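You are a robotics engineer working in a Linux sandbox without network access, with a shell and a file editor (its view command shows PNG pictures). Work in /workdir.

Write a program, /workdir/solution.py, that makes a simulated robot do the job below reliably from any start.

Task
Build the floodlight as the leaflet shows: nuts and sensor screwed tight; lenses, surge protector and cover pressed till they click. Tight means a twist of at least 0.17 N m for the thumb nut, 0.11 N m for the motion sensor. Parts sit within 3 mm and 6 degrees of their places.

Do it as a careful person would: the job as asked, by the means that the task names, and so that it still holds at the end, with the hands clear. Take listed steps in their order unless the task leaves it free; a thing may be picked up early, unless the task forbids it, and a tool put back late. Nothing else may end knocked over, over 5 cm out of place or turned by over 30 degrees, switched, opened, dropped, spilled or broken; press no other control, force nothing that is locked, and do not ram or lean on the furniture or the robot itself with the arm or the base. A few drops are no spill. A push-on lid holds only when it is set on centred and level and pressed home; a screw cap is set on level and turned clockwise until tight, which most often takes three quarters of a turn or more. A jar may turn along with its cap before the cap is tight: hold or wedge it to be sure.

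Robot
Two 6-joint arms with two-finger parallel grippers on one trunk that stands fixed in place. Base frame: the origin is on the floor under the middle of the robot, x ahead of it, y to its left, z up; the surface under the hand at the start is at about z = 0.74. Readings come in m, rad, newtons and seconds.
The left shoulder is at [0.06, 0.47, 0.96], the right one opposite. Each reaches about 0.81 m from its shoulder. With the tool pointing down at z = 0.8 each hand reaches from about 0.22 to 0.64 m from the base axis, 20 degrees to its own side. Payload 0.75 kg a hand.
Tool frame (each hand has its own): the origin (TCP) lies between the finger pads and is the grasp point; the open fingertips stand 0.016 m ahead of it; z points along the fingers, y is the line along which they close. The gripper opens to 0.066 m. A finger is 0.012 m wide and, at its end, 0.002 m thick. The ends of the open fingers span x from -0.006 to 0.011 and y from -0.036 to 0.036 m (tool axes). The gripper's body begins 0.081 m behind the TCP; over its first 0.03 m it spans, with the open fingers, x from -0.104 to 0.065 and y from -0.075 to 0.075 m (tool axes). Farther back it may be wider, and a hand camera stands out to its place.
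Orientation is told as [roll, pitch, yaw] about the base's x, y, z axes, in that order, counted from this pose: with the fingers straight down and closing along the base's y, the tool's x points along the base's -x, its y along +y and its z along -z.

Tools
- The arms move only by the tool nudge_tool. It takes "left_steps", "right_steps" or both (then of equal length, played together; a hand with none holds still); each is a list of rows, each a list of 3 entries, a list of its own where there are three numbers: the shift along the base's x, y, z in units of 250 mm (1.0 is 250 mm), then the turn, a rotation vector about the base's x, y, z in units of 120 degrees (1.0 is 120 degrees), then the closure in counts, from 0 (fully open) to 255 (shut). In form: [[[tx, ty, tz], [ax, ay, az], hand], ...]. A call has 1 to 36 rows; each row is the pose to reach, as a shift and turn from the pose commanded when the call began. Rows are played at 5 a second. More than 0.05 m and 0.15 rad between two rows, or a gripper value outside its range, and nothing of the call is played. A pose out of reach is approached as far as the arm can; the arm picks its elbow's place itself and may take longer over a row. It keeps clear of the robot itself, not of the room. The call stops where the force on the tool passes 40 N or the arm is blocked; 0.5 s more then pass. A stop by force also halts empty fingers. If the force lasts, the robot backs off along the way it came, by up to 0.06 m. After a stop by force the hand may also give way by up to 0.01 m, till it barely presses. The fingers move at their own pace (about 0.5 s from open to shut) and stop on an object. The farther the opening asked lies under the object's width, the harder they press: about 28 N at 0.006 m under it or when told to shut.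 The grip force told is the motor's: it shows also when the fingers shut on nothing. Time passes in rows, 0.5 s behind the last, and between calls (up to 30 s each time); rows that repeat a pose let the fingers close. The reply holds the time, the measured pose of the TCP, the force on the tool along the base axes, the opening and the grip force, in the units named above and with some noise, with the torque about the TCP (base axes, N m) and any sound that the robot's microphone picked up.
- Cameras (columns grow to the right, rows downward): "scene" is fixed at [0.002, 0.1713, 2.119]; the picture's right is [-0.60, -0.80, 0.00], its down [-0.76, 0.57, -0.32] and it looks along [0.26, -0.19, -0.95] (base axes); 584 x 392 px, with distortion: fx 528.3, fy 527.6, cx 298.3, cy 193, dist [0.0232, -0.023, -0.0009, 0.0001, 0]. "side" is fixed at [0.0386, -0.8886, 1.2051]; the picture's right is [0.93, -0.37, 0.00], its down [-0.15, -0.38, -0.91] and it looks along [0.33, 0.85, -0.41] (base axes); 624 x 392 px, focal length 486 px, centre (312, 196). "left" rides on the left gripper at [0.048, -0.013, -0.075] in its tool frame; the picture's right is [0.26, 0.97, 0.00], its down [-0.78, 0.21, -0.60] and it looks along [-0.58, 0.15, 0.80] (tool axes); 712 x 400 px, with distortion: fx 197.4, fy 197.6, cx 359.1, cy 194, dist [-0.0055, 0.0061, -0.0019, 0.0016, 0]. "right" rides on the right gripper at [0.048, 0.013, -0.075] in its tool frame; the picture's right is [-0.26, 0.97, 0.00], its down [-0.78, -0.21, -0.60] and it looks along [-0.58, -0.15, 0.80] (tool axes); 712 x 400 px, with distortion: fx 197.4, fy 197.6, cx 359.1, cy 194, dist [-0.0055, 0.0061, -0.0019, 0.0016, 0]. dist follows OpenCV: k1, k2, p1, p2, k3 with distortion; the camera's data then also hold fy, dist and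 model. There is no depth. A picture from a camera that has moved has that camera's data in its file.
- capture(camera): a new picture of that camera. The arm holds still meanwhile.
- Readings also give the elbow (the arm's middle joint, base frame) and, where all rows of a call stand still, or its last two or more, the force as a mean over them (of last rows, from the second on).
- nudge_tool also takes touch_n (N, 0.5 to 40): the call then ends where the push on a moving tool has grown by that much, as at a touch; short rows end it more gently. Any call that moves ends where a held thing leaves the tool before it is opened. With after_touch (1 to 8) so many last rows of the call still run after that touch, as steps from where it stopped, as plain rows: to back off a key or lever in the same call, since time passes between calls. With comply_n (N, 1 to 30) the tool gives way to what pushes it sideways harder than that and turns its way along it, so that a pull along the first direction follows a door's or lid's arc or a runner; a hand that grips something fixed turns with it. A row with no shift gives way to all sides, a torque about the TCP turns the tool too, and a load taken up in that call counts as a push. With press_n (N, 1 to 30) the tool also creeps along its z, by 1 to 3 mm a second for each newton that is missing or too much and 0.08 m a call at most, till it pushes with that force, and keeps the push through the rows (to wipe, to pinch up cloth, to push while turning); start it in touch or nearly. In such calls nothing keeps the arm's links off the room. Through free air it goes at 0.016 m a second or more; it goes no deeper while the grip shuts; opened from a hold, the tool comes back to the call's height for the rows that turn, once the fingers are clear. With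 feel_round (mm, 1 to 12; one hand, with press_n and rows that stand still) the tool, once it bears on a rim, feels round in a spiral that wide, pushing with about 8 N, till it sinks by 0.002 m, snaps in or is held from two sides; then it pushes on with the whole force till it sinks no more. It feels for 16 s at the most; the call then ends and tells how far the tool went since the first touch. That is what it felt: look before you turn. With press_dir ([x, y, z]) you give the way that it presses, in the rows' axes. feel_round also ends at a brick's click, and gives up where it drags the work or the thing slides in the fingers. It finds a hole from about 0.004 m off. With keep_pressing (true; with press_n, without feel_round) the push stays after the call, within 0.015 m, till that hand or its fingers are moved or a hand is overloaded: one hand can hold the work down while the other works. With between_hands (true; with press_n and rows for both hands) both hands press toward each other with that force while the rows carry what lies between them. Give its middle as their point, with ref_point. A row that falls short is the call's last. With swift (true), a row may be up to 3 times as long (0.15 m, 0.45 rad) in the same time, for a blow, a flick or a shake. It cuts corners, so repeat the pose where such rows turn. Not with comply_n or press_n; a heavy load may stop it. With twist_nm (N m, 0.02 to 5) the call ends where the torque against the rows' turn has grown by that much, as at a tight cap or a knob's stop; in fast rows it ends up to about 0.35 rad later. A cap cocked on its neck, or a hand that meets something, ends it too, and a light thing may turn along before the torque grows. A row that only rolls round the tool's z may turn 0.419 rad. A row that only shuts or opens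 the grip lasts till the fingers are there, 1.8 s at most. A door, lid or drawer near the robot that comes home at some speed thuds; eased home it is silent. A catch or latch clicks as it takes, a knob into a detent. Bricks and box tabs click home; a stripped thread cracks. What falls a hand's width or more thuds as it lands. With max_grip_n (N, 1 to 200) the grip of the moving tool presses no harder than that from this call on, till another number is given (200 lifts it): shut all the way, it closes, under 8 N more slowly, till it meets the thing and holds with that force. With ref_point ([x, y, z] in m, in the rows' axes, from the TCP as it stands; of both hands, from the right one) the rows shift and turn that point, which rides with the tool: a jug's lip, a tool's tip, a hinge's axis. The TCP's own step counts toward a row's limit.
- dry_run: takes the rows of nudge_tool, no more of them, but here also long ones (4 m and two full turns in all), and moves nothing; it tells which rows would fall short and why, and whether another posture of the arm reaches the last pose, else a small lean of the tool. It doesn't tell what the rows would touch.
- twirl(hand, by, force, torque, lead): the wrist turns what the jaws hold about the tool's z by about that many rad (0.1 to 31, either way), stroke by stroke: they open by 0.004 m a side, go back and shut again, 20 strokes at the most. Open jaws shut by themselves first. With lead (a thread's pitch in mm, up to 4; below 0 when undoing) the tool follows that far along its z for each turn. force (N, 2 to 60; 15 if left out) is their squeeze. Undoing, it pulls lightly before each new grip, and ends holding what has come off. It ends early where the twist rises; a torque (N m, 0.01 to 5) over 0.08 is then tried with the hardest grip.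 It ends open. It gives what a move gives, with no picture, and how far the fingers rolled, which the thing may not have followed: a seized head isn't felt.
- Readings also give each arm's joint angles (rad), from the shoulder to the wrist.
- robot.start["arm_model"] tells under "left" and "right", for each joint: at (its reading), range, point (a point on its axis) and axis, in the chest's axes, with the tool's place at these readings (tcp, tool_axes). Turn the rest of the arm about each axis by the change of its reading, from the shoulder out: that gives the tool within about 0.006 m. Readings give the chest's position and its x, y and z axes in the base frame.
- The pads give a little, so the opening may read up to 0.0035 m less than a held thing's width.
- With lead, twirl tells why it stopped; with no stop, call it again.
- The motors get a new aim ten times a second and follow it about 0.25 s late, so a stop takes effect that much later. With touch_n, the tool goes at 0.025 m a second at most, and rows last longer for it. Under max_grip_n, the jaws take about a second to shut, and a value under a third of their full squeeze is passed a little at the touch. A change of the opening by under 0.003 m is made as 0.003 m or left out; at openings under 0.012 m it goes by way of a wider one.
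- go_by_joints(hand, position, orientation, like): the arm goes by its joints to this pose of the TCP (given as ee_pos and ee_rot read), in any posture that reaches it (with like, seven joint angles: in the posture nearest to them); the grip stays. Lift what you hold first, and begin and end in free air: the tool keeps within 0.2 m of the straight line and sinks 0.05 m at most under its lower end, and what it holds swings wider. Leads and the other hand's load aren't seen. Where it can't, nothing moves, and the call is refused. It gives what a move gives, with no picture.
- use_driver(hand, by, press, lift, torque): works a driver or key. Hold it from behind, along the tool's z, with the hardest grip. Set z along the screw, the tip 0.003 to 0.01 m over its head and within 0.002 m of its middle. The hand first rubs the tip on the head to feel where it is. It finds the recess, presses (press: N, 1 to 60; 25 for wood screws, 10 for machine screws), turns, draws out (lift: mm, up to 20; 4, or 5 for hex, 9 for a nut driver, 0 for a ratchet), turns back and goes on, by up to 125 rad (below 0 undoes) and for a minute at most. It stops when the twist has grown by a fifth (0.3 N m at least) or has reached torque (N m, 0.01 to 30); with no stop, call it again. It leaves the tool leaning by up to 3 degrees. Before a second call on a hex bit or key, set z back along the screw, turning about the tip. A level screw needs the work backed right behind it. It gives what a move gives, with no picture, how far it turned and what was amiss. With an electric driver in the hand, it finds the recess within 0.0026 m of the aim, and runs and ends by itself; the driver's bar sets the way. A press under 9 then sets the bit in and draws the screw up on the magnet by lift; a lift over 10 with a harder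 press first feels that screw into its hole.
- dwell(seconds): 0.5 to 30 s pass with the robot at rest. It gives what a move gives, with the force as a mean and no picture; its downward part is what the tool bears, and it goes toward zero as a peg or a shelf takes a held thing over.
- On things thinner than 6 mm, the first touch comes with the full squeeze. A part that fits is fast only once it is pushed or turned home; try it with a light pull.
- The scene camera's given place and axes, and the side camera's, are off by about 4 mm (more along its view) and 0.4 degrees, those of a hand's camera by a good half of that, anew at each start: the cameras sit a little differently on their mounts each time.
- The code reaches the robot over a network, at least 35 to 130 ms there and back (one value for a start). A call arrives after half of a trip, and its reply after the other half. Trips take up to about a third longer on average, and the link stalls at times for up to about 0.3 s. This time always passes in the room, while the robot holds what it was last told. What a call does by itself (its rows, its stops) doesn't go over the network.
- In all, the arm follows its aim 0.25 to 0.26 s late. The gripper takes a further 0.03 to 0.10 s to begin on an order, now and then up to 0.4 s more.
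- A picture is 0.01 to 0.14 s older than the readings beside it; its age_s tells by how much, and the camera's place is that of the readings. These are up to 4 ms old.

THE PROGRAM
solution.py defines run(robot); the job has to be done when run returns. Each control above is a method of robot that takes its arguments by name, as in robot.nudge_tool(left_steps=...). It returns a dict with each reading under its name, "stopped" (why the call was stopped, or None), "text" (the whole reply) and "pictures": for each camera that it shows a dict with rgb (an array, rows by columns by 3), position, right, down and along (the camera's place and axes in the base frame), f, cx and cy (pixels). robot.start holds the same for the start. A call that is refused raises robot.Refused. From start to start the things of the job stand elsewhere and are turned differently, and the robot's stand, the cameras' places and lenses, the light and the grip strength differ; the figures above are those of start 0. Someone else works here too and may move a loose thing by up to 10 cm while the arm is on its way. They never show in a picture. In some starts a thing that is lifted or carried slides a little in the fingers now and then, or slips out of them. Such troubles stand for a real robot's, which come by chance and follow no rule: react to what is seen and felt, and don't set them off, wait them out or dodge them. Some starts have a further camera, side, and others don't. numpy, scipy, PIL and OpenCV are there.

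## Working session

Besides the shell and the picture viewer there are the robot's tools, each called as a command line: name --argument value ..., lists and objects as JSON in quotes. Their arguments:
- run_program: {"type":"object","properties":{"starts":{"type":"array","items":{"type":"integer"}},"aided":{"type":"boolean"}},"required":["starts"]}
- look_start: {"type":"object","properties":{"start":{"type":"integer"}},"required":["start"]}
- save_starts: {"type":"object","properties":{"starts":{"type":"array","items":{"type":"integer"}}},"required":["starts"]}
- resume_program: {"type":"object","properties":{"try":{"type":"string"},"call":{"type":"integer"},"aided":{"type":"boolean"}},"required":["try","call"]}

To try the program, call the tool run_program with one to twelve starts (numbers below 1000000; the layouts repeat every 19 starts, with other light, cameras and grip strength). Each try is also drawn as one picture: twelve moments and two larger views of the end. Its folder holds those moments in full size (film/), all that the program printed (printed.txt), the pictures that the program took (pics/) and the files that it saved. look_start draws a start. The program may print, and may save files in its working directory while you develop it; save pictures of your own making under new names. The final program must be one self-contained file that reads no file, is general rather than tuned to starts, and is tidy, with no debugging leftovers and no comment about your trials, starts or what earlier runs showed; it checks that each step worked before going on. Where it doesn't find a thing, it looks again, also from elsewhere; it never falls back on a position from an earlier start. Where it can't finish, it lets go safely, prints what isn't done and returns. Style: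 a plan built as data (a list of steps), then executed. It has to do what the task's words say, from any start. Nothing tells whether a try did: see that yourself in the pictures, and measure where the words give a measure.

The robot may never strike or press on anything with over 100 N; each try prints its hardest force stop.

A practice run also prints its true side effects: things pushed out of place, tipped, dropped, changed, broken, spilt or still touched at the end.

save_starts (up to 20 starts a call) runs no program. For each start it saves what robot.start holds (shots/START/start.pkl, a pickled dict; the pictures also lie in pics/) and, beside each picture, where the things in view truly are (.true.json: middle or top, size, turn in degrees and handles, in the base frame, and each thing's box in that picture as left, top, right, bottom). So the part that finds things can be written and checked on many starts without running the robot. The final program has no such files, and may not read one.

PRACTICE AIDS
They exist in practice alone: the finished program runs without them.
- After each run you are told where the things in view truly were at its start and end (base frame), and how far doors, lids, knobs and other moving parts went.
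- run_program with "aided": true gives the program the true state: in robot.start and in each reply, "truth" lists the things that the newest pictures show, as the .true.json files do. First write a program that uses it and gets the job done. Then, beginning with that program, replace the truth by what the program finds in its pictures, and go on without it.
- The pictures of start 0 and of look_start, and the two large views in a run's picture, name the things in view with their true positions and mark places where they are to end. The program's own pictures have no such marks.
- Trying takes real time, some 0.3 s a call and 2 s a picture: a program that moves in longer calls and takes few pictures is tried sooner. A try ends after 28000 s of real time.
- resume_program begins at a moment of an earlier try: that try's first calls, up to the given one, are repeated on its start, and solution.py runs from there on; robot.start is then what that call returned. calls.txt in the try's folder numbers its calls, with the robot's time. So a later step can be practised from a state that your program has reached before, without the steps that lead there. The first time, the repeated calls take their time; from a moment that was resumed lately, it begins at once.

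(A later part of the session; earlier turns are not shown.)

```bash
cd /workdir && cat src/b_shapes.py src/f_chart.py; cat build.py dev/hooks.py; cat lg
```

```text
# ------------------------------------------------------------------------------------------ shapes

def line_samples(start, end, step):
    start, end = np.array(start, float), np.array(end, float)
    count = int(np.linalg.norm(end - start) / step + 0.5)
    shares = (np.arange(count)[:, None] + 0.5) / max(count, 1)
    return start + shares * (end - start), np.tile(unit(end - start), (count, 1))


def circle_samples(centre, radius, height, step):
    angles = np.linspace(0, 2 * np.pi, max(6, int(2 * np.pi * radius / step)), endpoint=False)
    cos, sin = np.cos(angles), np.sin(angles)
    return np.c_[centre + radius * np.c_[cos, sin], np.full(len(cos), height)], np.c_[-sin, cos, 0 * cos]


def slab_span(eye, rays, low, high):
    """Where rays enter and leave the room between parallel planes."""
    first, second = (low - eye) / rays, (high - eye) / rays
    return np.minimum(first, second), np.maximum(first, second)


def tube_span(eye, rays, centre, radius):
    """Where rays enter and leave an endless upright tube."""
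    offset = eye[:2] - centre
    square, linear = (rays[:, :2] ** 2).sum(1), rays[:, :2] @ offset
    under_root = linear ** 2 - square * (offset @ offset - radius ** 2)
    root = np.sqrt(np.maximum(under_root, 0))
    return np.where(under_root > 0, (-linear - root) / square, np.inf), (root - linear) / square


class Block:
    """An upright box (two half sizes) or cylinder (a radius), with its rough colours and its holes."""

    def __init__(self, centre, half, heights, top, side=None, holes=()):
        self.centre, self.half = np.array(centre, float), np.array(half, float)
        self.low, self.high = heights
        self.top = np.ones(3) * top
        self.side = self.top / 2 if side is None else np.ones(3) * side
        self.holes = holes

    def moved(self, x, y, z):
        holes = [(np.add(centre, (x, y)), radius) for centre, radius in self.holes]
        return Block(self.centre + (x, y), self.half, (self.low + z, self.high + z), self.top, self.side, holes)

    def cast(self, eye, rays):
        """The depth and the colour at which each ray meets the block."""
        lid, floor = slab_span(eye[2], rays[:, 2], self.low, self.high)
        if self.half.ndim:
            near, far = slab_span(eye[:2], rays[:, :2], self.centre - self.half, self.centre + self.half)
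            near, far = near.max(1), far.min(1)
        else:
            near, far = tube_span(eye, rays, self.centre, self.half)
        depth, on_top = np.maximum(near, lid), lid >= near
        depth[(depth > np.minimum(far, floor)) | (depth < 0)] = np.inf
        for centre, radius in self.holes:
            near, far = tube_span(eye, rays, np.array(centre), radius)
            inside = on_top & (near < lid) & (lid < far)
            depth[inside] = np.where(far < floor, far, np.inf)[inside]
            on_top &= ~inside
        return depth, np.where(on_top[:, None], self.top, self.side)

    def curves(self, eye, step):
        """Points and tangents on all that may show as an edge from the eye."""
        if self.half.ndim:
            corners = self.centre + self.half * [(1, 1), (-1, 1), (-1, -1), (1, -1)]
        else:
            offset = eye[:2] - self.centre
            opening = np.arccos(min(1.0, self.half / np.linalg.norm(offset)))
            angles = np.arctan2(offset[1], offset[0]) + np.array([-opening, opening])
            corners = self.centre + self.half * np.c_[np.cos(angles), np.sin(angles)]
        for corner in corners:
            yield line_samples((*corner, self.low), (*corner, self.high), step)
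        for height in (self.high, self.low) if self.high - self.low > 1 else (self.high,):
            for centre, radius in self.holes:
                yield circle_samples(centre, radius, height, step)
            if self.half.ndim:
                for start, end in zip(corners, np.roll(corners, 1, 0)):
                    yield line_samples((*start, height), (*end, height), step)
            else:
                yield circle_samples(self.centre, self.half, height, step)


class Hull:
    """The convex hull of some corners: it hides what lies behind it, but has no edges to be fitted."""

    def __init__(self, corners, colour):
        self.planes, self.colour = ConvexHull(corners).equations, np.ones(3) * colour

    def cast(self, eye, rays):
        slopes = rays @ self.planes[:, :3].T + 1e-9
        depths = -(self.planes[:, :3] @ eye + self.planes[:, 3]) / slopes
        near, far = np.where(slopes < 0, depths, 0).max(1), np.where(slopes > 0, depths, np.inf).min(1)
        return np.where(near < far, near, np.inf), np.tile(self.colour, (len(rays), 1))

    def curves(self, eye, step):
        return ()


def cast(scene, eye, rays):
    """The depth and the colour that a scene, a list of (shape, pose) pairs, has along each ray."""
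    depth, colour = np.full(len(rays), np.inf), np.tile(WOOD, (len(rays), 1))
    for shape, frame in scene:
        local_eye, local_rays = carry(inverse(frame), eye), rays @ frame[:3, :3] + 1e-12
        for solid in shape:
            own_depth, own_colour = solid.cast(local_eye, local_rays)
            nearer = own_depth < depth
            depth[nearer], colour[nearer] = own_depth[nearer], own_colour[nearer]
    return depth, colour


def walls(centre, half, thickness, heights):
    """The four walls of a rim or a pocket."""
    (x, y), (depth, width), inset = centre, half, thickness / 2
    return [block for sign in (-1, 1) for block in (
        Block((x + sign * (depth - inset), y), (inset, width), heights, 135, 55),
        Block((x, y + sign * (width - inset)), (depth, inset), heights, 135, 55))]


def dome(radius, base, top, colour, layers):
    """Half an ellipsoid as a stack of discs."""
    angles = np.arange(1, layers + 1) / (layers + 1) * np.pi / 2
    return [Block((0, 0), radius * np.cos(a), (base, base + (top - base) * np.sin(a)), colour, colour)
            for a in angles]


def finger_corners(opening):
    """The corners of each finger in the tool's frame."""
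    corners = [(x, y, 17) for x in (-2.5, 11) for y in (-0.7, 3.5)]
    corners += [(-14.5, -0.7, -56), (-14.5, 30, -56), (25, -0.7, -40), (26, 30, -40)]
    return [(np.array(corners) + (0, opening / 2, 0)) * (1, side, 1) for side in (-1, 1)]


def finger_shape(opening):
    """Both fingers and their roots in the tool's frame."""
    outline = (-15, -53), (-15, -90), (33, -90), (33, -48), (26, -39)
    roots = [[(x, side * (y + opening / 2), z) for x, z in outline for y in (-0.7, 48)] for side in (-1, 1)]
    return [Hull(corners, 42) for corners in finger_corners(opening) + roots]


WOOD = np.array([130.0, 98.0, 72.0])
IVORY, FROSTED, YELLOW, GLARE = (220, 212, 198), (215, 222, 220), (235, 210, 70), 240
ROW_X, STUD_Y, LENS_PITCH = -37.0, 88.0, 30.0
FLOOR_Z, PAD_Z, STUD_Z, POCKET_Z, BOSS_Z = 23.0, 33.0, 50.0, 29.0, 31.0

LEAFLET_SHAPE = [Hull([(x, y, z) for x, z in ((-6, 0), (-6, 16), (130, 275), (200, 0)) for y in (-216, 216)], 230)]
MAT_SHAPE = [Block((0, 0), (100, 160), (2.9, 3), (62, 95, 72), (62, 95, 72))]
RACK_SHAPE = [Block((0, 0), (60, 70), (0, 6), WOOD), *[Block((0, y), (60, 5), (6, 16), WOOD) for y in (-55, 55)]]
BODY_SHAPE = [
    Block((0, 0), (75, 125), (18, FLOOR_Z), 115, 55),
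    Block((ROW_X, 0), (15.75, 99.8), (FLOOR_Z, PAD_Z), 225, 90),
    Block((38, -72), 10.9, (FLOOR_Z, BOSS_Z), 45, 42),
    Block((38, -72), 5, (BOSS_Z, 40), 45, 45),
    *[Block((ROW_X, y), 2.9, (PAD_Z, STUD_Z - 1), 160, 160) for y in (-STUD_Y, STUD_Y)],
    *walls((0, 0), (75, 125), 2.5, (FLOOR_Z, 27.1)),
    *walls((38, 68.2), (20.7, 37.8), 1.8, (FLOOR_Z, POCKET_Z)),
    *walls((38, 6.1), (14.9, 14.9), 2.2, (FLOOR_Z, POCKET_Z)),
    Hull(list(itertools.product((-74, 74), (-124, 124), (3, 18))), 55),
    Hull(list(itertools.product((28, 48), (125, 144), (8, 26))), 55),
]
BOARD_LOOKS = [[Block((0, 0), (22.1, 100.1), (0, 3), 240, 170, [((0, y), 3.3) for y in (-STUD_Y, STUD_Y)])]]
PLATE_LOOKS = [[Block((0, 0), (20, 100), (0, 6), 70, 32, [((0, y), 3.2) for y in (-STUD_Y, STUD_Y)]
                      + [((0, n * LENS_PITCH), 10) for n in range(-2, 3)])]]
NUT_LOOKS = [[Block((0, 0), 12, (4, 11.7), top, (110, 70, 12)), Block((0, 0), 11.9, (11.7, 13), top, top),
              Block((0, 0), 3.2, (13, 13.05), (60, 40, 10))] for top in ((185, 130, 35), (240, 215, 95), GLARE)]
LENS_LOOKS = [[Block((0, 0), 7, (0, 6.4), 120, 120), Block((0, 0), 12, (6.4, 15.3), FROSTED, 195),
               *dome(12.5, 15.3, 17.1, FROSTED, 3)]]
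SURGE_LOOKS = [[Block((0, 0), (11.75, 11.75), (0, 24), top, (35, 55, 100))]
               for top in ((70, 105, 165), (140, 160, 215), GLARE)]
DRIVER_LOOKS = [[Block((0, 0), (18, 35), (0, 22), 235, 130), Block((x, 0), (1.85, 35), (22, 22.1), (90, 135, 205), 130)]
                for x in (-16.2, 16.2)]
COVER_LOOKS = [[Block((0, 0), (24, 60.5), (0, 30), 165, 85), Block((0, 0), (8.1, 35.1), (30, 30.1), YELLOW, YELLOW)]]
SENSOR_LOOKS = [[Block((0, 0), 16, (0, 14), 38, 32), Block((0, 0), 14, (14, 16), IVORY, IVORY),
                 *dome(14, 15.5, 29.3, IVORY, 8)]]


# ------------------------------------------------------------------------------------------ search

CELL = 2.0


def grid_points(centre, half):
    """A level grid at about the height of the parts' tops."""
    xs, ys = (middle + CELL * np.arange(-int(way / CELL), int(way / CELL) + 1) for middle, way in zip(centre, half))
    return np.stack(np.broadcast_arrays(xs[:, None], ys, TABLE + 16), -1)


def blurred(image, width):
    return cv2.GaussianBlur(image.astype(np.float32), (0, 0), width / CELL)


def warmth(rgb):
    return np.log(rgb[..., 0] / rgb[..., 2])


def marks(rgb):
    """How much greyer, brighter and yellower than the wood each colour is, from 0 to 1."""
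    warmer = warmth(rgb) - warmth(WOOD)
    return np.clip(np.dstack([-5 * warmer - 0.6, rgb.mean(2) / 90 - 1.25, 4 * warmer - 0.6]), 0, 1).astype(np.float32)


class Chart:
    """A picture laid flat on the table and evened out by the colour of its wood."""

    def __init__(self, view, centre=(470, 0), half=(290, 600)):
        self.view, self.centre, self.points = view, centre, grid_points(centre, half)
        pixels = view.project(self.points)
        rgb = sample(view.rgb, pixels) + 1
        tint = np.log(rgb[..., :2] / rgb[..., 1:])
        brown = view.shows(pixels) & (tint > 0.08).all(-1) & (tint < 0.5).all(-1)
        if brown.sum() < 100:
            raise Trouble("the table isn't seen")
        wood = blurred(brown & (np.abs(tint - np.median(tint[brown], 0)) < 0.1).all(-1), 3) > 0.8
        weights = np.dstack([wood] * 3) + 1e-5
        self.rgb = rgb * WOOD * blurred(weights, 40) / blurred(rgb * weights, 40)
        self.rgb[~view.shows(pixels)] = WOOD
        self.blank(view.foreground)

    def render(self, scene, points):
        eye = self.view.pose[:3, 3]
        depth, colour = cast(scene, eye, unit(points - eye).reshape(-1, 3))
        return depth.reshape(points.shape[:2]), colour.reshape(points.shape)

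    def blank(self, scene):
        """Paints out what is already known."""
        self.rgb[blurred(np.isfinite(self.render(scene, self.points)[0]), 3) > 0.1] = WOOD

    def blank_mat(self):
        self.rgb[blurred(self.rgb[..., 1] > 1.1 * self.rgb[..., ::2].max(2), 3) > 0.12] = WOOD

    def blank_unchanged(self, earlier):
        change = np.linalg.norm(blurred(np.log((self.rgb + 30) / (earlier.rgb + 30)), 1.5) @ CHANNELS.T, axis=-1)
        self.rgb[blurred(change > np.maximum(0.08, 0.3 * cv2.dilate(change, np.ones((7, 7)))), 3) < 0.55] = WOOD

    def match(self, kind):
        """The score and the level pose with which a large thing suits the chart best; its holes count most."""
        found, picture, height = [], cv2.pyrDown(marks(self.rgb)), TABLE + kind.rest
        for yaw in np.linspace(0, 2 * np.pi / kind.turns, (24 + kind.size[1] // 5) // kind.turns, endpoint=False):
            frame = level(*self.centre, height, yaw)
            half = np.round((np.abs(frame[:2, :2]) @ kind.size[:2] / 2 + 14) / (2 * CELL)) * 2 * CELL
            template = marks(self.render([(kind.looks[0], frame)], grid_points(self.centre, half)[::2, ::2])[1])
            nearness = blurred(template.max(2), 4)
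            window = np.float32((nearness > 0.06) + 6 * (nearness > 0.45) * (template.max(2) == 0))
            template = blurred(template, 1)
            common = sum(cv2.filter2D(picture[..., n], -1, template[..., n]) for n in range(3))
            scores = 2 * common / (cv2.filter2D((picture ** 2).sum(2), -1, window) + (template ** 2).sum())
            x, y, _ = self.points[::2, ::2].reshape(-1, 3)[scores.argmax()]
            found.append((scores.max(), level(x, y, height, yaw)))
        return max(found, key=lambda match: match[0])

    def spots(self):
        """The places of all small things that stand out, each with its traits."""
        odd = marks(self.rgb).max(2)
        scores = blurred(odd, 7) - blurred(odd, 16)
        peaks = (scores == cv2.dilate(scores, np.ones((17, 17)))) & (scores > 0.27)
        return [(point, self.traits(point)) for point in self.points[peaks]]

    def traits(self, point):
        """A spot's middle against its rim, its coldest tint, its darkest shade, its width and its squareness."""
        offsets = (self.points - point) @ (1, 1j, 0)
        rgb, offsets = self.rgb[np.abs(offsets) < 22], offsets[np.abs(offsets) < 22]
        light, radius = rgb.mean(1), np.abs(offsets)
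        rim = np.median(light[(radius > 6) & (radius < 10)])
        bright = np.clip(2 * (light - WOOD.mean()) / max(rim - WOOD.mean(), 20) - 0.5, 1e-6, 1) * (radius < 18)
        offsets = offsets - np.average(offsets, weights=bright)
        return np.array([light[radius < 4.5].min() / rim, np.percentile(warmth(rgb[radius < 18]), 5),
                         np.percentile(light, 4), 2 * CELL * np.sqrt(bright.sum() / np.pi),
                         abs(bright @ offsets ** 4) / (bright @ np.abs(offsets) ** 4)])

    def parts(self, kinds, mistakes, least_score, most_mismatch, clutter=None):
        """One thing for each of these kinds, as far as they show. Earlier mistakes count against their places."""
        things = []
        for kind in sorted((kind for kind in kinds if not kind.traits), key=lambda kind: -kind.size[1]):
            score, frame = self.match(kind)
            if sum(thing.kind is kind and apart(thing.pose, frame) < 20 for thing in mistakes) > 2:
                self.blank([(kind.looks[0], frame)])
                score, frame = self.match(kind)
            if score > least_score:
                things.append(Thing(kind, frame))
                self.blank([(kind.looks[0], frame)])
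        small = [kind for kind in kinds if kind.traits]
        spots = [(level(*point[:2], TABLE), traits) for point, traits in self.spots()
                 if clutter is None or clutter.distance(point) > 4]
        costs = np.array([[min(1, kind.mismatch(traits) / most_mismatch + 0.3 * sum(
            thing.kind is kind and apart(thing.pose, frame) < 18 for thing in mistakes))
            for frame, traits in spots] for kind in small]).reshape(len(small), len(spots))
        return things + [Thing(small[row], spots[column][0])
                         for row, column in zip(*linear_sum_assignment(costs)) if costs[row, column] < 1]

    def leaflet(self):
        """The pose of the leaflet's foot, with x pointing away from the robot."""
        bright = self.rgb.mean(2) > 150
        labels = cv2.connectedComponents(bright.astype(np.uint8))[1]
        sheet = bright & (labels == np.bincount(labels[bright], minlength=1).argmax())
        columns = np.flatnonzero(sheet.any(0))
        if len(columns) * CELL < 280:
            return None
        foot = self.points[sheet.argmax(0)[columns], columns]
        slope = np.median(foot[40:, 0] - foot[:-40, 0]) / (40 * CELL)
        offsets = foot[:, 0] - slope * foot[:, 1]
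        return level(*foot[np.abs(offsets - np.median(offsets)) < 5, :2].mean(0), TABLE, -np.arctan(slope))


"""build.py [final] | [until=N] [from=RUN:STEP] [extra=FILE]"""
import sys,glob,pickle
o=dict((a.split('=')+[1])[:2] for a in sys.argv[1:])
s=''.join(open(f).read() for f in sorted(glob.glob('/workdir/src/*.py')))
if 'final' not in o:
    res=None
    if 'from' in o:
        run,step=o['from'].split(':'); d=glob.glob(f'/workdir/runs/{run}*')[0]
        L=pickle.load(open(d+'/log.pkl','rb')); off=int(open(d+'/calls.txt').read().strip().split('\n')[-1].split()[0])-max(l.get('n',0) for l in L)
        l=[l for l in L if l['kind']=='state' and l['step']==int(step)][0]; res=pickle.dumps(l['state']); print('resume',d,'at call',l['n']+off)
    s+=open('/workdir/dev/hooks.py').read()+f"RESUME={res!r}\nUNTIL={o.get('until',99)}\nONLY=[{o.get('only','')}]\n"
    if 'extra' in o: s+=open(o['extra']).read()
open('/workdir/solution.py','w').write(s); compile(s,'s','exec')


# ---- DEV HOOKS
import pickle, traceback, time as _time
np.set_printoptions(suppress=True, linewidth=200, precision=2)
LOG=[]; TXT=[]; CUR={'calls':0,'truth':[],'clock':0}
def say(*a): TXT.append('%4d %6.1f '%(CUR['calls'],CUR['clock'])+' '.join(('%.2f'%x if isinstance(x,float) else str(x)) for x in a))
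SIX=np.array([1,1,1,57.3,57.3,57.3])
class Spy:
    def __init__(s,robot): s.r=robot; s.start=robot.start; s.Refused=robot.Refused
    def __getattr__(s,name):
        def call(**kw):
            o=getattr(s.r,name)(**kw); CUR['calls']+=1; CUR['clock']=o.get('clock',CUR['clock']); CUR['truth']=o.get('truth',CUR['truth'])
            LOG.append(dict(kind='call',name=name,kw=kw,n=CUR['calls'],o=dict(o,pictures={k:dict(v) for k,v in o['pictures'].items()})))
            extra=[l for l in o['text'].split('\n') if not l.startswith(('clock','left_','right_','chest','left joints','right joints'))]
            if name!='capture':
                n=kw.get('hand') or ('left' if 'left_steps' in kw else 'right'); CUR['F']=np.array(o.get(n+'_mean force',o[n+'_contact_force'])); CUR['T']=o[n+'_torque']; CUR['grip']=o[n+'_grip_force']
                extra=[l for l in extra if not l.startswith('stops so far')]
                if extra: say('  TEXT',name,extra)
            return o
        return call
def true_pose(t): return CUR.get('shift',np.eye(4))@level(t['centre'][0]*1000,t['centre'][1]*1000,t['foot_top_z'][0]*1000,(t['yaw']+90)*DEG)
def true_of(kind,near):
    c=[t for t in CUR['truth'] if t['name'].endswith(kind.name)]
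    if not c: return None
    t=min(c,key=lambda t:apart(true_pose(t),near)); return np.r_[true_pose(t)[:3,3]-near[:3,3],t['tilt'],t['yaw']].round(1)
def wrap(cls,name,after=None,before=None):
    if not hasattr(cls,name): return
    f=getattr(cls,name)
    def g(self,*a,**k):
        if before: before(self,*a,**k)
        r=f(self,*a,**k)
        if after: after(self,r,*a,**k)
        return r
    setattr(cls,name,g)
KINDS_=[BOARD,PLATE,NUT,LENS,SURGE,DRIVER,COVER,SENSOR]
def _name(shape): return next(('%s/%d'%(k.name.split()[-1],i) for k in KINDS_ for i,v in enumerate(k.looks) if v is shape),'body')
def _fit(v,r,shape,frame,cov,scene=(),**k):
    j=CUR['job']
    say('  fit',_name(r.shape),float(r.score),(twist(inverse(frame)@r.pose)*SIX).round(1))
    LOG.append(dict(kind='fit',n=CUR['calls'],why=[f.name for f in traceback.extract_stack()[-7:]],shape=_name(r.shape),frame=frame,cov=cov,pose=r.pose,score=r.score,cam=v.pose,done=[ALL.index(s) for s in j.table.done],scene=[(_name(s),p) for s,p in scene],tool=j.arm and j.arm.tool,opening=j.arm and j.arm.opening,body=j.table.body and j.table.body.pose,mat=j.table.mat and j.table.mat.pose))
ALL=list(PLAN)
wrap(View,'fit',lambda v,r,shape,*a,**k: CUR['job'].arm is None and _fit(v,r,shape,*a,**k))
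wrap(View,'find',lambda v,r,looks,g,scene=(): _fit(v,r,None,*g[0],scene))
def _play(a,r,commands,*x,**k): LOG.append(dict(kind='play',n=CUR['calls'],arm=a.name,cmd=commands,q=a.joints.copy(),tool=a.tool))
wrap(Arm,'play',_play)
def _mj(a,r,*g,**k): say('    mv',a.name[0],a.tool[:3,3].round(),'miss',(difference(a.tool,g[-1])*SIX).round(1),'e',((a.joints-a.command)*1000).round().astype(int))
wrap(Arm,'move',_mj)
def _steer(a,r,goal,point,*x,**k):
    j=CUR['job']; say('    st',k.get('force',''),(-r*[1,1,1,57]).round(1),'e',((a.joints-a.command)*1000).round().astype(int),'F',CUR['F'].round().astype(int),*(['z %.1f'%(j.part()[2,3]-TABLE),'true',true_of(j.held.kind,j.part())] if j.held else []))
wrap(Arm,'steer',_steer)
wrap(Arm,'open',lambda a,r,*x,**k: say('    open',x,a.opening,CUR['grip']))
wrap(Job,'calibrate',lambda j,r,a: say('CAL',a.name,a.errors[:6]/DEG,a.errors[6:9],a.mount[:3,:3]@a.errors[9:12],np.sqrt(np.diag(a.covariance))[6:12]))
wrap(Job,'sight_loose',lambda j,r,t,*a,**k: say('  found',r.pose[:3,3].round(1),'slant %.0f'%(slant(r.pose)/DEG),'true',true_of(t.kind,r.pose)))
wrap(Job,'sight_part',lambda j,r,v,*a: say('  held',j.held.pose[:3,3].round(1),'part',(twist(inverse(j.table.body.pose)@j.part())*SIX).round(1),'true',true_of(j.held.kind,j.part())))
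wrap(Job,'visit',None,lambda j,t,a: say(' PICK',t.kind.name,t.pose[:3,3].round(),a.arm.name,'lean',a.lean/DEG,'yaw',heading(a.frame)/DEG+90,'cost',a.cost))
wrap(Job,'put_down',None,lambda j,f,*a: say(' PUT',f[:3,3]))
def _state(j): return dict(shift=CUR.get('shift',np.eye(4)),body=j.table.body.pose,mat=j.table.mat.pose,rack=j.table.rack.pose,leaflet=j.table.leaflet and j.table.leaflet.pose,done=[PLAN.index(s) for s in j.table.done],arm=j.arm and j.arms.index(j.arm),arms=[{k:(v.copy() if hasattr(v,'copy') else v) for k,v in vars(a).items() if k !='robot'} for a in j.arms])
def true_body():
    t=[t for t in CUR['truth'] if t['name']=='floodlight body']
    return t and (np.round(np.array(t[0]['centre'])*1000),t[0]['yaw'],t[0]['tilt'])
def _spin(a,r,angle):
    j=CUR['job']; say('    turn',float(angle),float(j.turned),'g',CUR['grip'],'w %.1f'%a.opening,'tq',float(r),'e',((a.joints-a.command)*1000).round().astype(int),'at',carry(inverse(j.seat)@a.tool,(0,0,16)).round(1),true_of(j.step.kind,j.seat))
wrap(Arm,'spin',_spin)
def _survey(j,r,kind):
    _loc(j)
    bad=[(t.kind.name,t.pose[:2,3].round()) for t in j.table.loose if CUR['truth'] and (true_of(t.kind,t.pose) is None or np.linalg.norm(true_of(t.kind,t.pose)[:2])>25)]
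    say(' SURVEY',len(j.table.loose),'of',len(PLAN)-len(j.table.done),'BAD' if bad else '',bad,'body',(twist(j.table.body.pose)*SIX)[[0,1,5]].round(1),true_body())
wrap(Job,'survey',_survey)
def _loc(j):
    t=[t for t in j.robot.start.get('truth',[]) if t['name']=='floodlight body']
    if 'shift' not in CUR and t: CUR['shift']=level(*j.table.body.pose[:3,3])@inverse(level(*(np.array(t[0]['centre'][:2])*1000-(0,9)),TABLE))
wrap(Arm,'lower',lambda a,r,*x: say('  LEFT',float(r)))
def _step0(j,s): say('STEP',PLAN.index(s),s.kind.name); LOG.append(dict(kind='state',n=CUR['calls'],step=PLAN.index(s),state=_state(j)))
wrap(Job,'carry_out',lambda j,r,s: say('DONE',s.kind.name,'true',true_of(s.kind,j.table.body.pose@level(*s.seat))),_step0)
wrap(Job,'__init__',None,lambda j,r: CUR.update(job=j))
wrap(Trouble,'__init__',None,lambda t,*a: say('TROUBLE',*a))
_run=run
def _resume(robot):
    S=pickle.loads(RESUME); init=Arm.__init__; saved=iter(S['arms'])
    Arm.__init__=lambda a,robot,name: vars(a).update(next(saved),robot=robot)
    j=Job(robot); Arm.__init__=init
    j.arm=None if S['arm'] is None else j.arms[S['arm']]; j.table.body=Thing(BODY,S['body']); j.table.mat=Thing(MAT,S['mat']); j.table.leaflet=Thing(LEAFLET,S['leaflet']); j.table.rack=Thing(RACK,S['rack']); j.table.done=[PLAN[i] for i in S['done']]
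    j.table.assembly+=[b.moved(*s.seat) for s in j.table.done for b in s.kind.looks[0]]; CUR['shift']=S['shift']
    for s in PLAN[len(j.table.done):]:
        if not j.carry_out(s): break
    j.finish()
def run(robot):
    LOG.clear(); TXT.clear(); CUR.clear(); CUR.update(calls=0,truth=[],clock=0); del PLAN[UNTIL:]
    if ONLY and len(PLAN)==13: PLAN[:]=[PLAN[i] for i in ONLY]
    LOG.append(dict(kind='start',o=dict(robot.start,pictures={k:dict(v) for k,v in robot.start['pictures'].items()})))
    try: (_resume if RESUME else _run)(Spy(robot))
    except Exception: say(traceback.format_exc()); print(traceback.format_exc()[-600:])
    finally:
        pickle.dump(LOG,open('log.pkl','wb')); open('log.txt','w').write('\n'.join(TXT)+'\n'); print('calls',CUR['calls'],'clock',CUR['clock'])
#!/bin/bash
# lg RUN [from-step] [to-step] [grep -v pattern]
sed -e 's/  */ /g' -e 's/\[ /[/g' $(ls -d runs/$1* | head -1)/log.txt | awk -v a="STEP ${2} " -v b="STEP ${3:-99} " -v all="$2" 'all==""||index($0,a){p=1} index($0,b){exit} p' | grep -Ev "${4:- mv }" | cut -c1-330
```

```bash
cd /workdir && for s in 0 2 4 5 6 12 13 14 15 16 17 18; do echo "== $s: $(tail -n 3 runs/027_start$s/printed.txt | tr '\n' '|')"; grep -n "TROUBLE" runs/027_start$s/log.txt | cut -c1-150; done
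```

```text
== 0: Trouble: the lamp driver isn't in the fingers|The floodlight is built.|calls 738 clock 1133.8|
674: 522  805.7 TROUBLE the lamp driver doesn't sit right
712: 550  846.8 TROUBLE the lamp driver doesn't sit right
748: 576  884.9 TROUBLE the lamp driver doesn't sit right
770: 594  911.6 TROUBLE the lamp driver isn't in the fingers
== 2: Trouble: the lens sits askew in the fingers|The floodlight is built.|calls 682 clock 1033.8|
533: 418  637.0 TROUBLE the lens sits askew in the fingers
== 4: Trouble: the lens isn't where it was seen|The floodlight is built.|calls 688 clock 989.5|
364: 307  448.5 TROUBLE the lens isn't where it was seen
== 5: Trouble: the right arm has stopped in row 6 (right hand): the held thing left the tool; the commanded pose is now the measured one|The floodlight is built.|calls 730 clock 1104.2|
110:  82  139.8 TROUBLE the lens plate doesn't sit right
552: 437  656.0 TROUBLE the lens hasn't clicked home
728: 562  844.4 TROUBLE the right arm has stopped in row 6 (right hand): the held thing left the tool; the commanded pose is now the measured one
== 6: The floodlight is built.|calls 618 clock 875.6|
== 12: Trouble: the right arm has stopped in row 5 (right hand): the held thing left the tool; the commanded pose is now the measured one|The floodlight is built.|calls 631 clock 920.1|
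119:  89  155.0 TROUBLE the right arm has stopped in row 5 (right hand): the held thing left the tool; the commanded pose is now the measured one
== 13: Trouble: the surge protector doesn't go in|The floodlight is built.|calls 682 clock 1008.7|
640: 495  724.1 TROUBLE the surge protector doesn't go in
== 14: Trouble: the lens isn't where it was seen|The floodlight is built.|calls 725 clock 1047.2|
546: 436  649.0 TROUBLE the lens isn't where it was seen
== 15: Trouble: the lens plate isn't where it was seen|Not done: lens plate, thumb nut, thumb nut, lens, lens, lens, lens, lens, surge protector, lamp driver, gear cover, motion sensor|calls 225 clock 391.7|
78:  60  114.2 TROUBLE the left arm has stopped in row 10 (left hand): the held thing left the tool; the commanded pose is now the measured one
118:  89  150.2 TROUBLE the lens plate doesn't sit right
138: 105  172.4 TROUBLE the lens plate isn't in the fingers
179: 133  212.8 TROUBLE the lens plate doesn't sit right
200: 150  235.3 TROUBLE the lens plate isn't in the fingers
225: 168  263.3 TROUBLE the body isn't seen
228: 170  268.4 TROUBLE the left arm has stopped in row 9 (left hand): the force on the tool passed its limit at 40 N (the readings are from after the
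280: 205  324.8 TROUBLE the left arm has stopped in row 1 (left hand): the held thing left the tool; the commanded pose is now the measured one
290: 212  342.8 TROUBLE the lens plate isn't where it was seen
297: 216  356.4 TROUBLE the lens plate isn't where it was seen
304: 220  369.9 TROUBLE the lens plate isn't where it was seen
311: 224  386.1 TROUBLE the lens plate isn't where it was seen
== 16: Trouble: the lens sits askew in the fingers|The floodlight is built.|calls 600 clock 905.9|
466: 369  577.4 TROUBLE the lens sits askew in the fingers
== 17: Trouble: the lamp driver doesn't sit right|The floodlight is built.|calls 684 clock 1062.5|
688: 537  833.2 TROUBLE the lamp driver doesn't sit right
== 18: Trouble: the lens hasn't clicked home|The floodlight is built.|calls 763 clock 1128.6|
249: 209  313.1 TROUBLE the left arm has stopped in row 2 (left hand): the held thing left the tool; the commanded pose is now the measured one
520: 423  627.1 TROUBLE the lens hasn't clicked home
```

```bash
cd /workdir && ./lg 027_start13 9 10 | cut -c1-200 | head -120
```

```text
 434 642.1 STEP 9 surge protector
 436 647.0 fit body 0.70 [0.3 -0.1 0. 0. 0. 0. ]
 436 647.0 SURVEY 4 of 4 [] body [415.7 -14.4 -0.5] []
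 436 647.0 PICK surge protector [268. -432. 740.] right lean -12.00 yaw -0.00 cost 2.45
 438 652.4 fit protector/0 1.00 [-0.6 -2.3 -0.8 0.1 -0. -22.3]
 438 652.4 found [265.7 -431.4 739.2] slant 0 true [2.6 -0.4 0.8 0. -112. ]
 440 654.8 fit protector/2 1.00 [-0.8 0.1 -0.2 0.3 -0.1 -0. ]
 440 654.8 found [266.1 -430.7 739. ] slant 0 true [2.2 -1. 1. 0. -112. ]
 442 657.1 st [0.4 -0.3 0.5 0.2] e [-2 0 1 -11 0 4] F [0 1 3]
 443 658.5 open (0,) 22.70 32.60
 445 665.4 fit body 0.84 [1.3 -0.8 -0.8 0.3 0.1 0.1]
 445 665.4 fit protector/1 0.76 [0.3 -2.5 -1.2 -3.4 0.1 0.1]
 445 665.4 held [6.3 -0.3 29.3] part [33.9 3.9 47.9 -3.8 0.4 0.2] true [-0.6 2.8 -3.9 7. 0. ]
 447 667.5 fit body 0.80 [0.1 -0.1 -0.5 0.4 0.3 0.1]
 447 667.5 fit protector/1 0.75 [-0.4 -1.4 -0.9 -3.8 -0. -0.2]
 447 667.5 held [7.9 0. 29.8] part [36.9 1.5 34.2 -4.3 0.3 -0.1] true [0.3 3.3 -2.2 4. 0. ]
 448 669.9 st [-1.7 -2.8 0.1 -0.4] e [1 21 13 -8 7 9] F [-2 -2 -1] z 34.5 true [-0.1 3.8 -2.5 3. 0. ]
 449 670.6 st [0.2 0.2 0.6 0.1] e [1 23 9 -6 4 4] F [3 2 0] z 35.0 true [-1.1 2.8 -2. 3. 1. ]
 450 671.8 st 1 [0.9 1.1 3.2 0.1] e [0 -4 12 -1 -2 -1] F [-5 -6 8] z 31.6 true [-0.8 2.8 -1.6 2. 1. ]
 451 672.6 st 1 [1.3 1.6 11.1 0.2] e [-1 -6 12 2 -3 -5] F [-3 -3 8] z 31.5 true [-1.2 3.4 -1.5 2. 1. ]
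 452 673.3 st 1 [1.2 1.6 11. 0.1] e [-1 -6 12 3 -3 -3] F [-6 -6 8] z 31.4 true [-1.1 3.4 -1.4 2. 1. ]
 452 673.3 LEFT 11.01
 454 675.1 fit body 0.76 [0.3 0.1 -1.3 0.2 -0.5 -0.1]
 454 675.1 fit protector/2 0.71 [-0.1 -2.9 -3.3 -10.3 0. -0.1]
 454 675.1 held [11.7 0.1 31.9] part [37. 0.8 32. -10.5 0.6 0.1] true [-0.1 5.9 2. 1. 1. ]
 455 677.4 st [-0.4 -2.2 -1. 0.1] e [0 24 3 -5 8 0] F [0 0 0] z 33.1 true [-0.5 5.1 1.9 1. 1. ]
 456 678.2 st [-0. 0.4 -1. 0.2] e [0 25 5 0 2 -8] F [11 10 0] z 33.1 true [-0.9 5.4 1.9 2. 1. ]
 457 679.4 st 1 [-0.7 -0.8 -0.7 0. ] e [0 2 5 0 3 -6] F [-13 -12 5] z 27.3 true [-0.1 4.6 1.7 2. 1. ]
 458 680.1 st 1 [-0.4 -0.4 7.1 -0. ] e [-1 -4 3 1 11 -4] F [-9 -10 11] z 27.2 true [-0.5 5.2 1.8 2. 0. ]
 459 680.9 st 1 [-0. 0.1 7.1 -0.1] e [0 -6 3 1 9 -2] F [-6 -6 11] z 27.2 true [-0.9 4.7 1.8 2. 0. ]
 460 681.7 st 4 [0.8 0.7 7. -0.2] e [-1 -12 -3 5 3 -3] F [0 -1 12] z 27.1 true [-0.6 5.2 1.9 2. 0. ]
 460 681.7 LEFT 6.04
 462 683.9 fit body 0.73 [-0.1 0.4 -1. 0.3 -0.4 0.1]
 462 683.9 fit protector/1 0.71 [0. 2.2 2.9 -2.9 -0. -0.1]
 462 683.9 held [8.3 0.1 30.5] part [36.4 6.4 38.2 -3.3 -0.3 0. ] true [-0.4 0.9 -2.2 10. 1. ]
 463 688.3 st [-0.9 -0.3 -3.2 -0.3] e [3 7 11 -2 -7 2] F [-6 -4 4] z 31.1 true [0.1 0.7 -2.1 10. 0. ]
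 464 689.0 st [-1.6 -0.7 -4.2 0.4] e [3 15 12 -1 -2 -7] F [-2 -1 0] z 30.1 true [-0.3 0.1 -2.1 10. 1. ]
 465 690.0 st [-1.7 -1.1 -3.7 0.1] e [1 40 10 3 3 -7] F [4 2 -5] z 30.5 true [-0.2 0.5 -1.5 10. 1. ]
 466 690.8 st [-0.8 -1.1 -3.4 -0.2] e [3 38 8 -6 4 4] F [5 5 -6] z 30.8 true [-0. 0.5 -1.8 10. 1. ]
 467 691.7 st [-0.1 0.3 -2.8 -0.1] e [3 23 8 -7 2 6] F [3 2 -1] z 31.4 true [-0.8 0.1 -2.4 10. 1. ]
 468 692.9 st 1 [0.7 1. 3.3 0.1] e [2 -2 7 1 1 -2] F [-6 -4 8] z 31.5 true [-0.5 0.4 -1.5 11. 1. ]
 469 693.7 st 1 [1. 1.5 11.3 0. ] e [2 -6 7 3 2 -1] F [-2 -3 10] z 31.5 true [-0.8 -0.1 -1.5 11. 1. ]
 470 694.4 st 1 [1. 1.5 11.3 -0.1] e [2 -6 6 3 4 1] F [-6 -4 11] z 31.5 true [-0.9 -0.1 -1.5 11. 1. ]
 470 694.4 LEFT 11.06
 472 696.2 fit body 0.74 [-0.3 0.3 -0.9 0.2 -0.5 0. ]
 472 696.2 fit protector/0 0.81 [0.2 -0.5 0.4 0.1 0.1 -0.1]
 472 696.2 held [8.6 -0.1 29.8] part [36.2 4.4 36.7 -0.2 -0. 0.2] true [0.1 0.6 -3.7 14. 1. ]
 473 699.6 st [0.5 -0.9 3.3 0.1] e [4 23 6 -8 -2 -1] F [9 8 -2] z 37.7 true [-1. -0. -2.7 14. 1. ]
 474 700.4 st [-0.1 -0.2 3.6 -0.1] e [3 22 9 1 -4 -6] F [9 7 -3] z 38.0 true [-0.4 0.3 -3. 14. 1. ]
 475 701.5 st [-0.7 -0.8 -0.7 0.2] e [1 5 11 4 -1 -11] F [0 1 4] z 33.7 true [-0.8 -0.2 -2.7 14. 1. ]
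 476 702.3 st [0.1 -0.3 -0.7 -0.2] e [2 14 11 1 -4 -6] F [3 2 1] z 33.7 true [-0.5 0.4 -2.7 15. 1. ]
 477 703.3 st 1 [-0.3 -0.6 0.5 0. ] e [2 0 13 2 -5 -8] F [2 2 4] z 28.9 true [-0.1 -0.3 -2.9 15. 1. ]
 478 704.2 st 1 [-0.1 -0.7 6.7 0. ] e [0 -3 12 4 -1 -8] F [-5 -6 9] z 27.1 true [-0.4 -0.2 -3.1 15. 1. ]
 479 705.0 st 1 [0.2 -0.6 6.6 0.1] e [-1 -7 14 6 1 -11] F [-2 -3 9] z 27.0 true [-0.7 -0.3 -3. 15. 1. ]
 480 705.8 st 4 [0.2 -0.7 6.4 0.1] e [-1 -14 10 10 -2 -12] F [-10 -10 14] z 26.8 true [-0.7 -0.2 -2.8 15. 1. ]
 480 705.8 LEFT 5.19
 482 708.0 fit body 0.72 [0.1 -0. -0.9 0.3 -0.4 0. ]
 482 708.0 fit protector/0 0.84 [0.5 0.3 0.3 0.6 0.1 0. ]
 482 708.0 held [8.1 -0.5 29.7] part [35.9 4.9 34.4 0.3 -0.1 0.3] true [-0.7 0.1 -3.4 15. 1. ]
 483 710.9 st [1.1 0.5 1.7 0. ] e [0 22 14 -3 -3 -3] F [4 4 -2] z 36.1 true [-0.7 -0.4 -3.1 15. 1. ]
 484 711.6 st [0.4 0. 1.4 -0.1] e [0 22 15 -3 -5 -2] F [2 1 -4] z 35.8 true [-1. 0.1 -2.8 15. 1. ]
 485 712.8 st 1 [0.8 -1.4 -0.4 0. ] e [-2 3 13 -4 -4 -3] F [-6 -5 4] z 28.0 true [-0.4 -0.5 -3. 15. 1. ]
 486 713.6 st 1 [1. -1.5 5.7 -0.2] e [-3 -4 14 -8 -1 5] F [-8 -7 6] z 26.1 true [-0.6 -0.3 -3.1 15. 1. ]
 487 714.3 st 1 [1.4 -1.4 5.4 -0.3] e [-3 -6 14 -7 0 6] F [-13 -14 12] z 25.9 true [-1. -0.5 -2.9 15. 1. ]
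 487 714.3 LEFT 5.41
 489 716.3 fit body 0.72 [-0. -0.2 -1.1 0.3 -0.5 -0. ]
 489 716.3 fit protector/1 0.85 [0.1 0.4 -0.2 0.2 0. 0. ]
 489 716.3 held [8. -0.6 30.1] part [39.1 7.6 39. 0.4 -0.8 0. ] true [-0.8 -0.4 -3. 15. 1. ]
 490 719.9 st [-0.4 0.9 -1.5 0.2] e [0 8 12 -1 -4 -2] F [-7 -6 3] z 32.7 true [-1.1 0.4 -2.7 14. 1. ]
 491 720.6 st [-0.3 -0.2 -2.1 0.4] e [0 15 9 -6 2 -3] F [-4 -4 0] z 32.2 true [-1.2 0.5 -3.2 14. 1. ]
 492 721.6 st 1 [0.3 -0.8 -1.5 -0.2] e [-2 5 8 -1 -1 -2] F [-8 -8 6] z 26.8 true [-0.8 0.2 -2.8 14. 1. ]
 493 722.4 st 1 [0.6 -0.2 5.2 -0.3] e [-3 -3 8 3 5 0] F [-7 -8 11] z 25.4 true [-1.1 -0.5 -2.4 14. 0. ]
 494 723.4 st 1 [0.6 -0.2 5.2 -0.4] e [-3 -6 7 2 9 4] F [-13 -14 12] z 25.4 true [-1.1 -0.5 -2.4 14. 0. ]
 495 724.1 st 4 [0.9 -0. 5.1 -0.4] e [-4 -13 4 9 4 0] F [-9 -11 16] z 25.3 true [-1.4 -0.7 -2.3 14. 0. ]
 495 724.1 LEFT 3.98
 495 724.1 TROUBLE the surge protector doesn't go in
 495 724.1 PUT [432. -252. 740.]
 497 730.1 st 1 [-1.5 -0.5 14.9 0.7] e [-1 4 5 21 5 -28] F [0 0 2] z 7.9 true [0.8 -1.3 -2.9 14. -43. ]
 498 730.9 st 1 [-2.4 -2.2 9.6 0.6] e [-1 0 5 -13 -1 12] F [-1 0 2] z 2.6 true [0.7 -1.6 -2.6 13. -43. ]
 499 731.7 st 1 [-1.6 -1.5 9. 0.6] e [0 -9 5 10 0 -10] F [-6 -2 11] z 2.0 true [-0.1 -1.2 -2. 13. -43. ]
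 500 732.4 st 1 [-1.2 -1.2 8.9 0.3] e [0 -12 5 2 0 3] F [-7 -2 14] z 1.9 true [0.5 -1.5 -1.9 13. -44. ]
 500 732.4 LEFT 8.61
 501 733.4 st 0 [0.4 0.2 0.1 0.2] e [-1 11 1 -2 2 0] F [-1 0 3]
 502 734.6 open (30.700000000000003,) 30.80 0.00
 505 739.9 fit body 0.69 [-1.7 -0.8 -0. 0. 0. -0.2]
 505 739.9 SURVEY 4 of 4 [] body [417. -14.7 -0.3] []
 505 739.9 PICK surge protector [430. -254. 740.] right lean -16.00 yaw 90.00 cost 5.27
 507 747.4 fit protector/0 1.00 [0.8 -0.7 -1.6 0.1 -0.1 -44.3]
 507 747.4 found [430.8 -254.7 738.4] slant 0 true [0.5 -0. 1.6 0. -44. ]
 509 750.1 fit protector/2 1.00 [-0.4 -0.4 0.4 0.2 -0. -0.3]
 509 750.1 found [430.2 -254.7 738.8] slant 0 true [1.1 -0. 1.2 0. -44. ]
 511 752.3 st [-0.8 1.2 0. 0.3] e [0 3 4 10 -2 -15] F [2 1 5]
 512 753.2 st [-0.8 -0.9 -0.6 -0.2] e [-1 12 4 1 3 -3] F [0 0 0]
 513 753.9 st [-0.3 -0.8 -0.4 -0.1] e [-1 12 4 -5 4 2] F [2 1 1]
 514 755.3 open (0,) 22.70 33.60
 516 760.0 fit body 0.85 [-0.7 -1.5 -0.9 0.3 0.1 -0.2]
 516 760.0 fit protector/1 0.84 [0.1 0.9 -0.2 1. 0.1 -0.1]
 516 760.0 held [3.4 -0.1 28.9] part [36.4 8.8 50.6 0.7 0.2 0.4] true [-0.5 0.1 0.4 0. 1. ]
 518 762.0 fit body 0.81 [-0.1 0.1 -0.6 0.3 0.2 0. ]
 518 762.0 fit protector/0 0.87 [0.4 0.3 -0.7 -0.4 0.1 0.1]
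 518 762.0 held [3.3 -0.5 29.7] part [35.3 5.7 36.4 -0.5 0.7 0.4] true [-0.3 -0. 0.6 1. 0. ]
 519 763.6 st [-0.4 0.4 1.9 0.1] e [1 14 7 4 1 -5] F [0 -1 2] z 36.2 true [-0.7 0.4 0.8 1. 0. ]
 520 764.6 st 1 [-0.2 -1.4 0.3 0.1] e [1 2 5 -2 7 -2] F [-7 -6 6] z 28.6 true [-0.8 0.3 0.4 1. 0. ]
 521 765.3 st 1 [-0. 0.7 3.7 0.1] e [3 3 3 0 0 -2] F [-2 0 3] z 23.9 true [-1. 0.1 1.1 1. 0. ]
 522 766.1 st 1 [0.4 1.3 2.5 0.1] e [4 -3 6 -1 -1 -1] F [1 3 8] z 22.7 true [-1.4 -0.4 1.3 1. 0. ]
 523 766.9 st 1 [0.5 1.4 2.3 0.1] e [3 -1 5 2 -2 -3] F [9 8 10] z 22.5 true [-1.5 -0.6 1.5 1. 0. ]
 523 766.9 LEFT 1.72
 524 768.2 TEXT nudge_tool ['heard: snap']
 524 768.2 st 12 [-0. -0.3 -1.2 -0.2] e [2 -21 -9 9 -17 -2] F [12 11 15] z 21.3 true [-1.5 -0.3 1.7 1. 0. ]
 525 769.6 st 0 [-0.1 -0.3 0.2 -0. ] e [2 14 8 1 -3 0] F [11 12 2]
 526 770.9 open (30.700000000000003,) 30.80 0.00
 528 772.8 fit body 0.82 [-0. -0.4 -0.8 0.3 0.1 -0.1]
 528 772.8 fit protector/1 0.85 [0.1 -0.3 0.8 -1.2 -1.1 0. ]
 528 772.8 DONE surge protector true [-1. 1.2 0. 0. 0. ]
```

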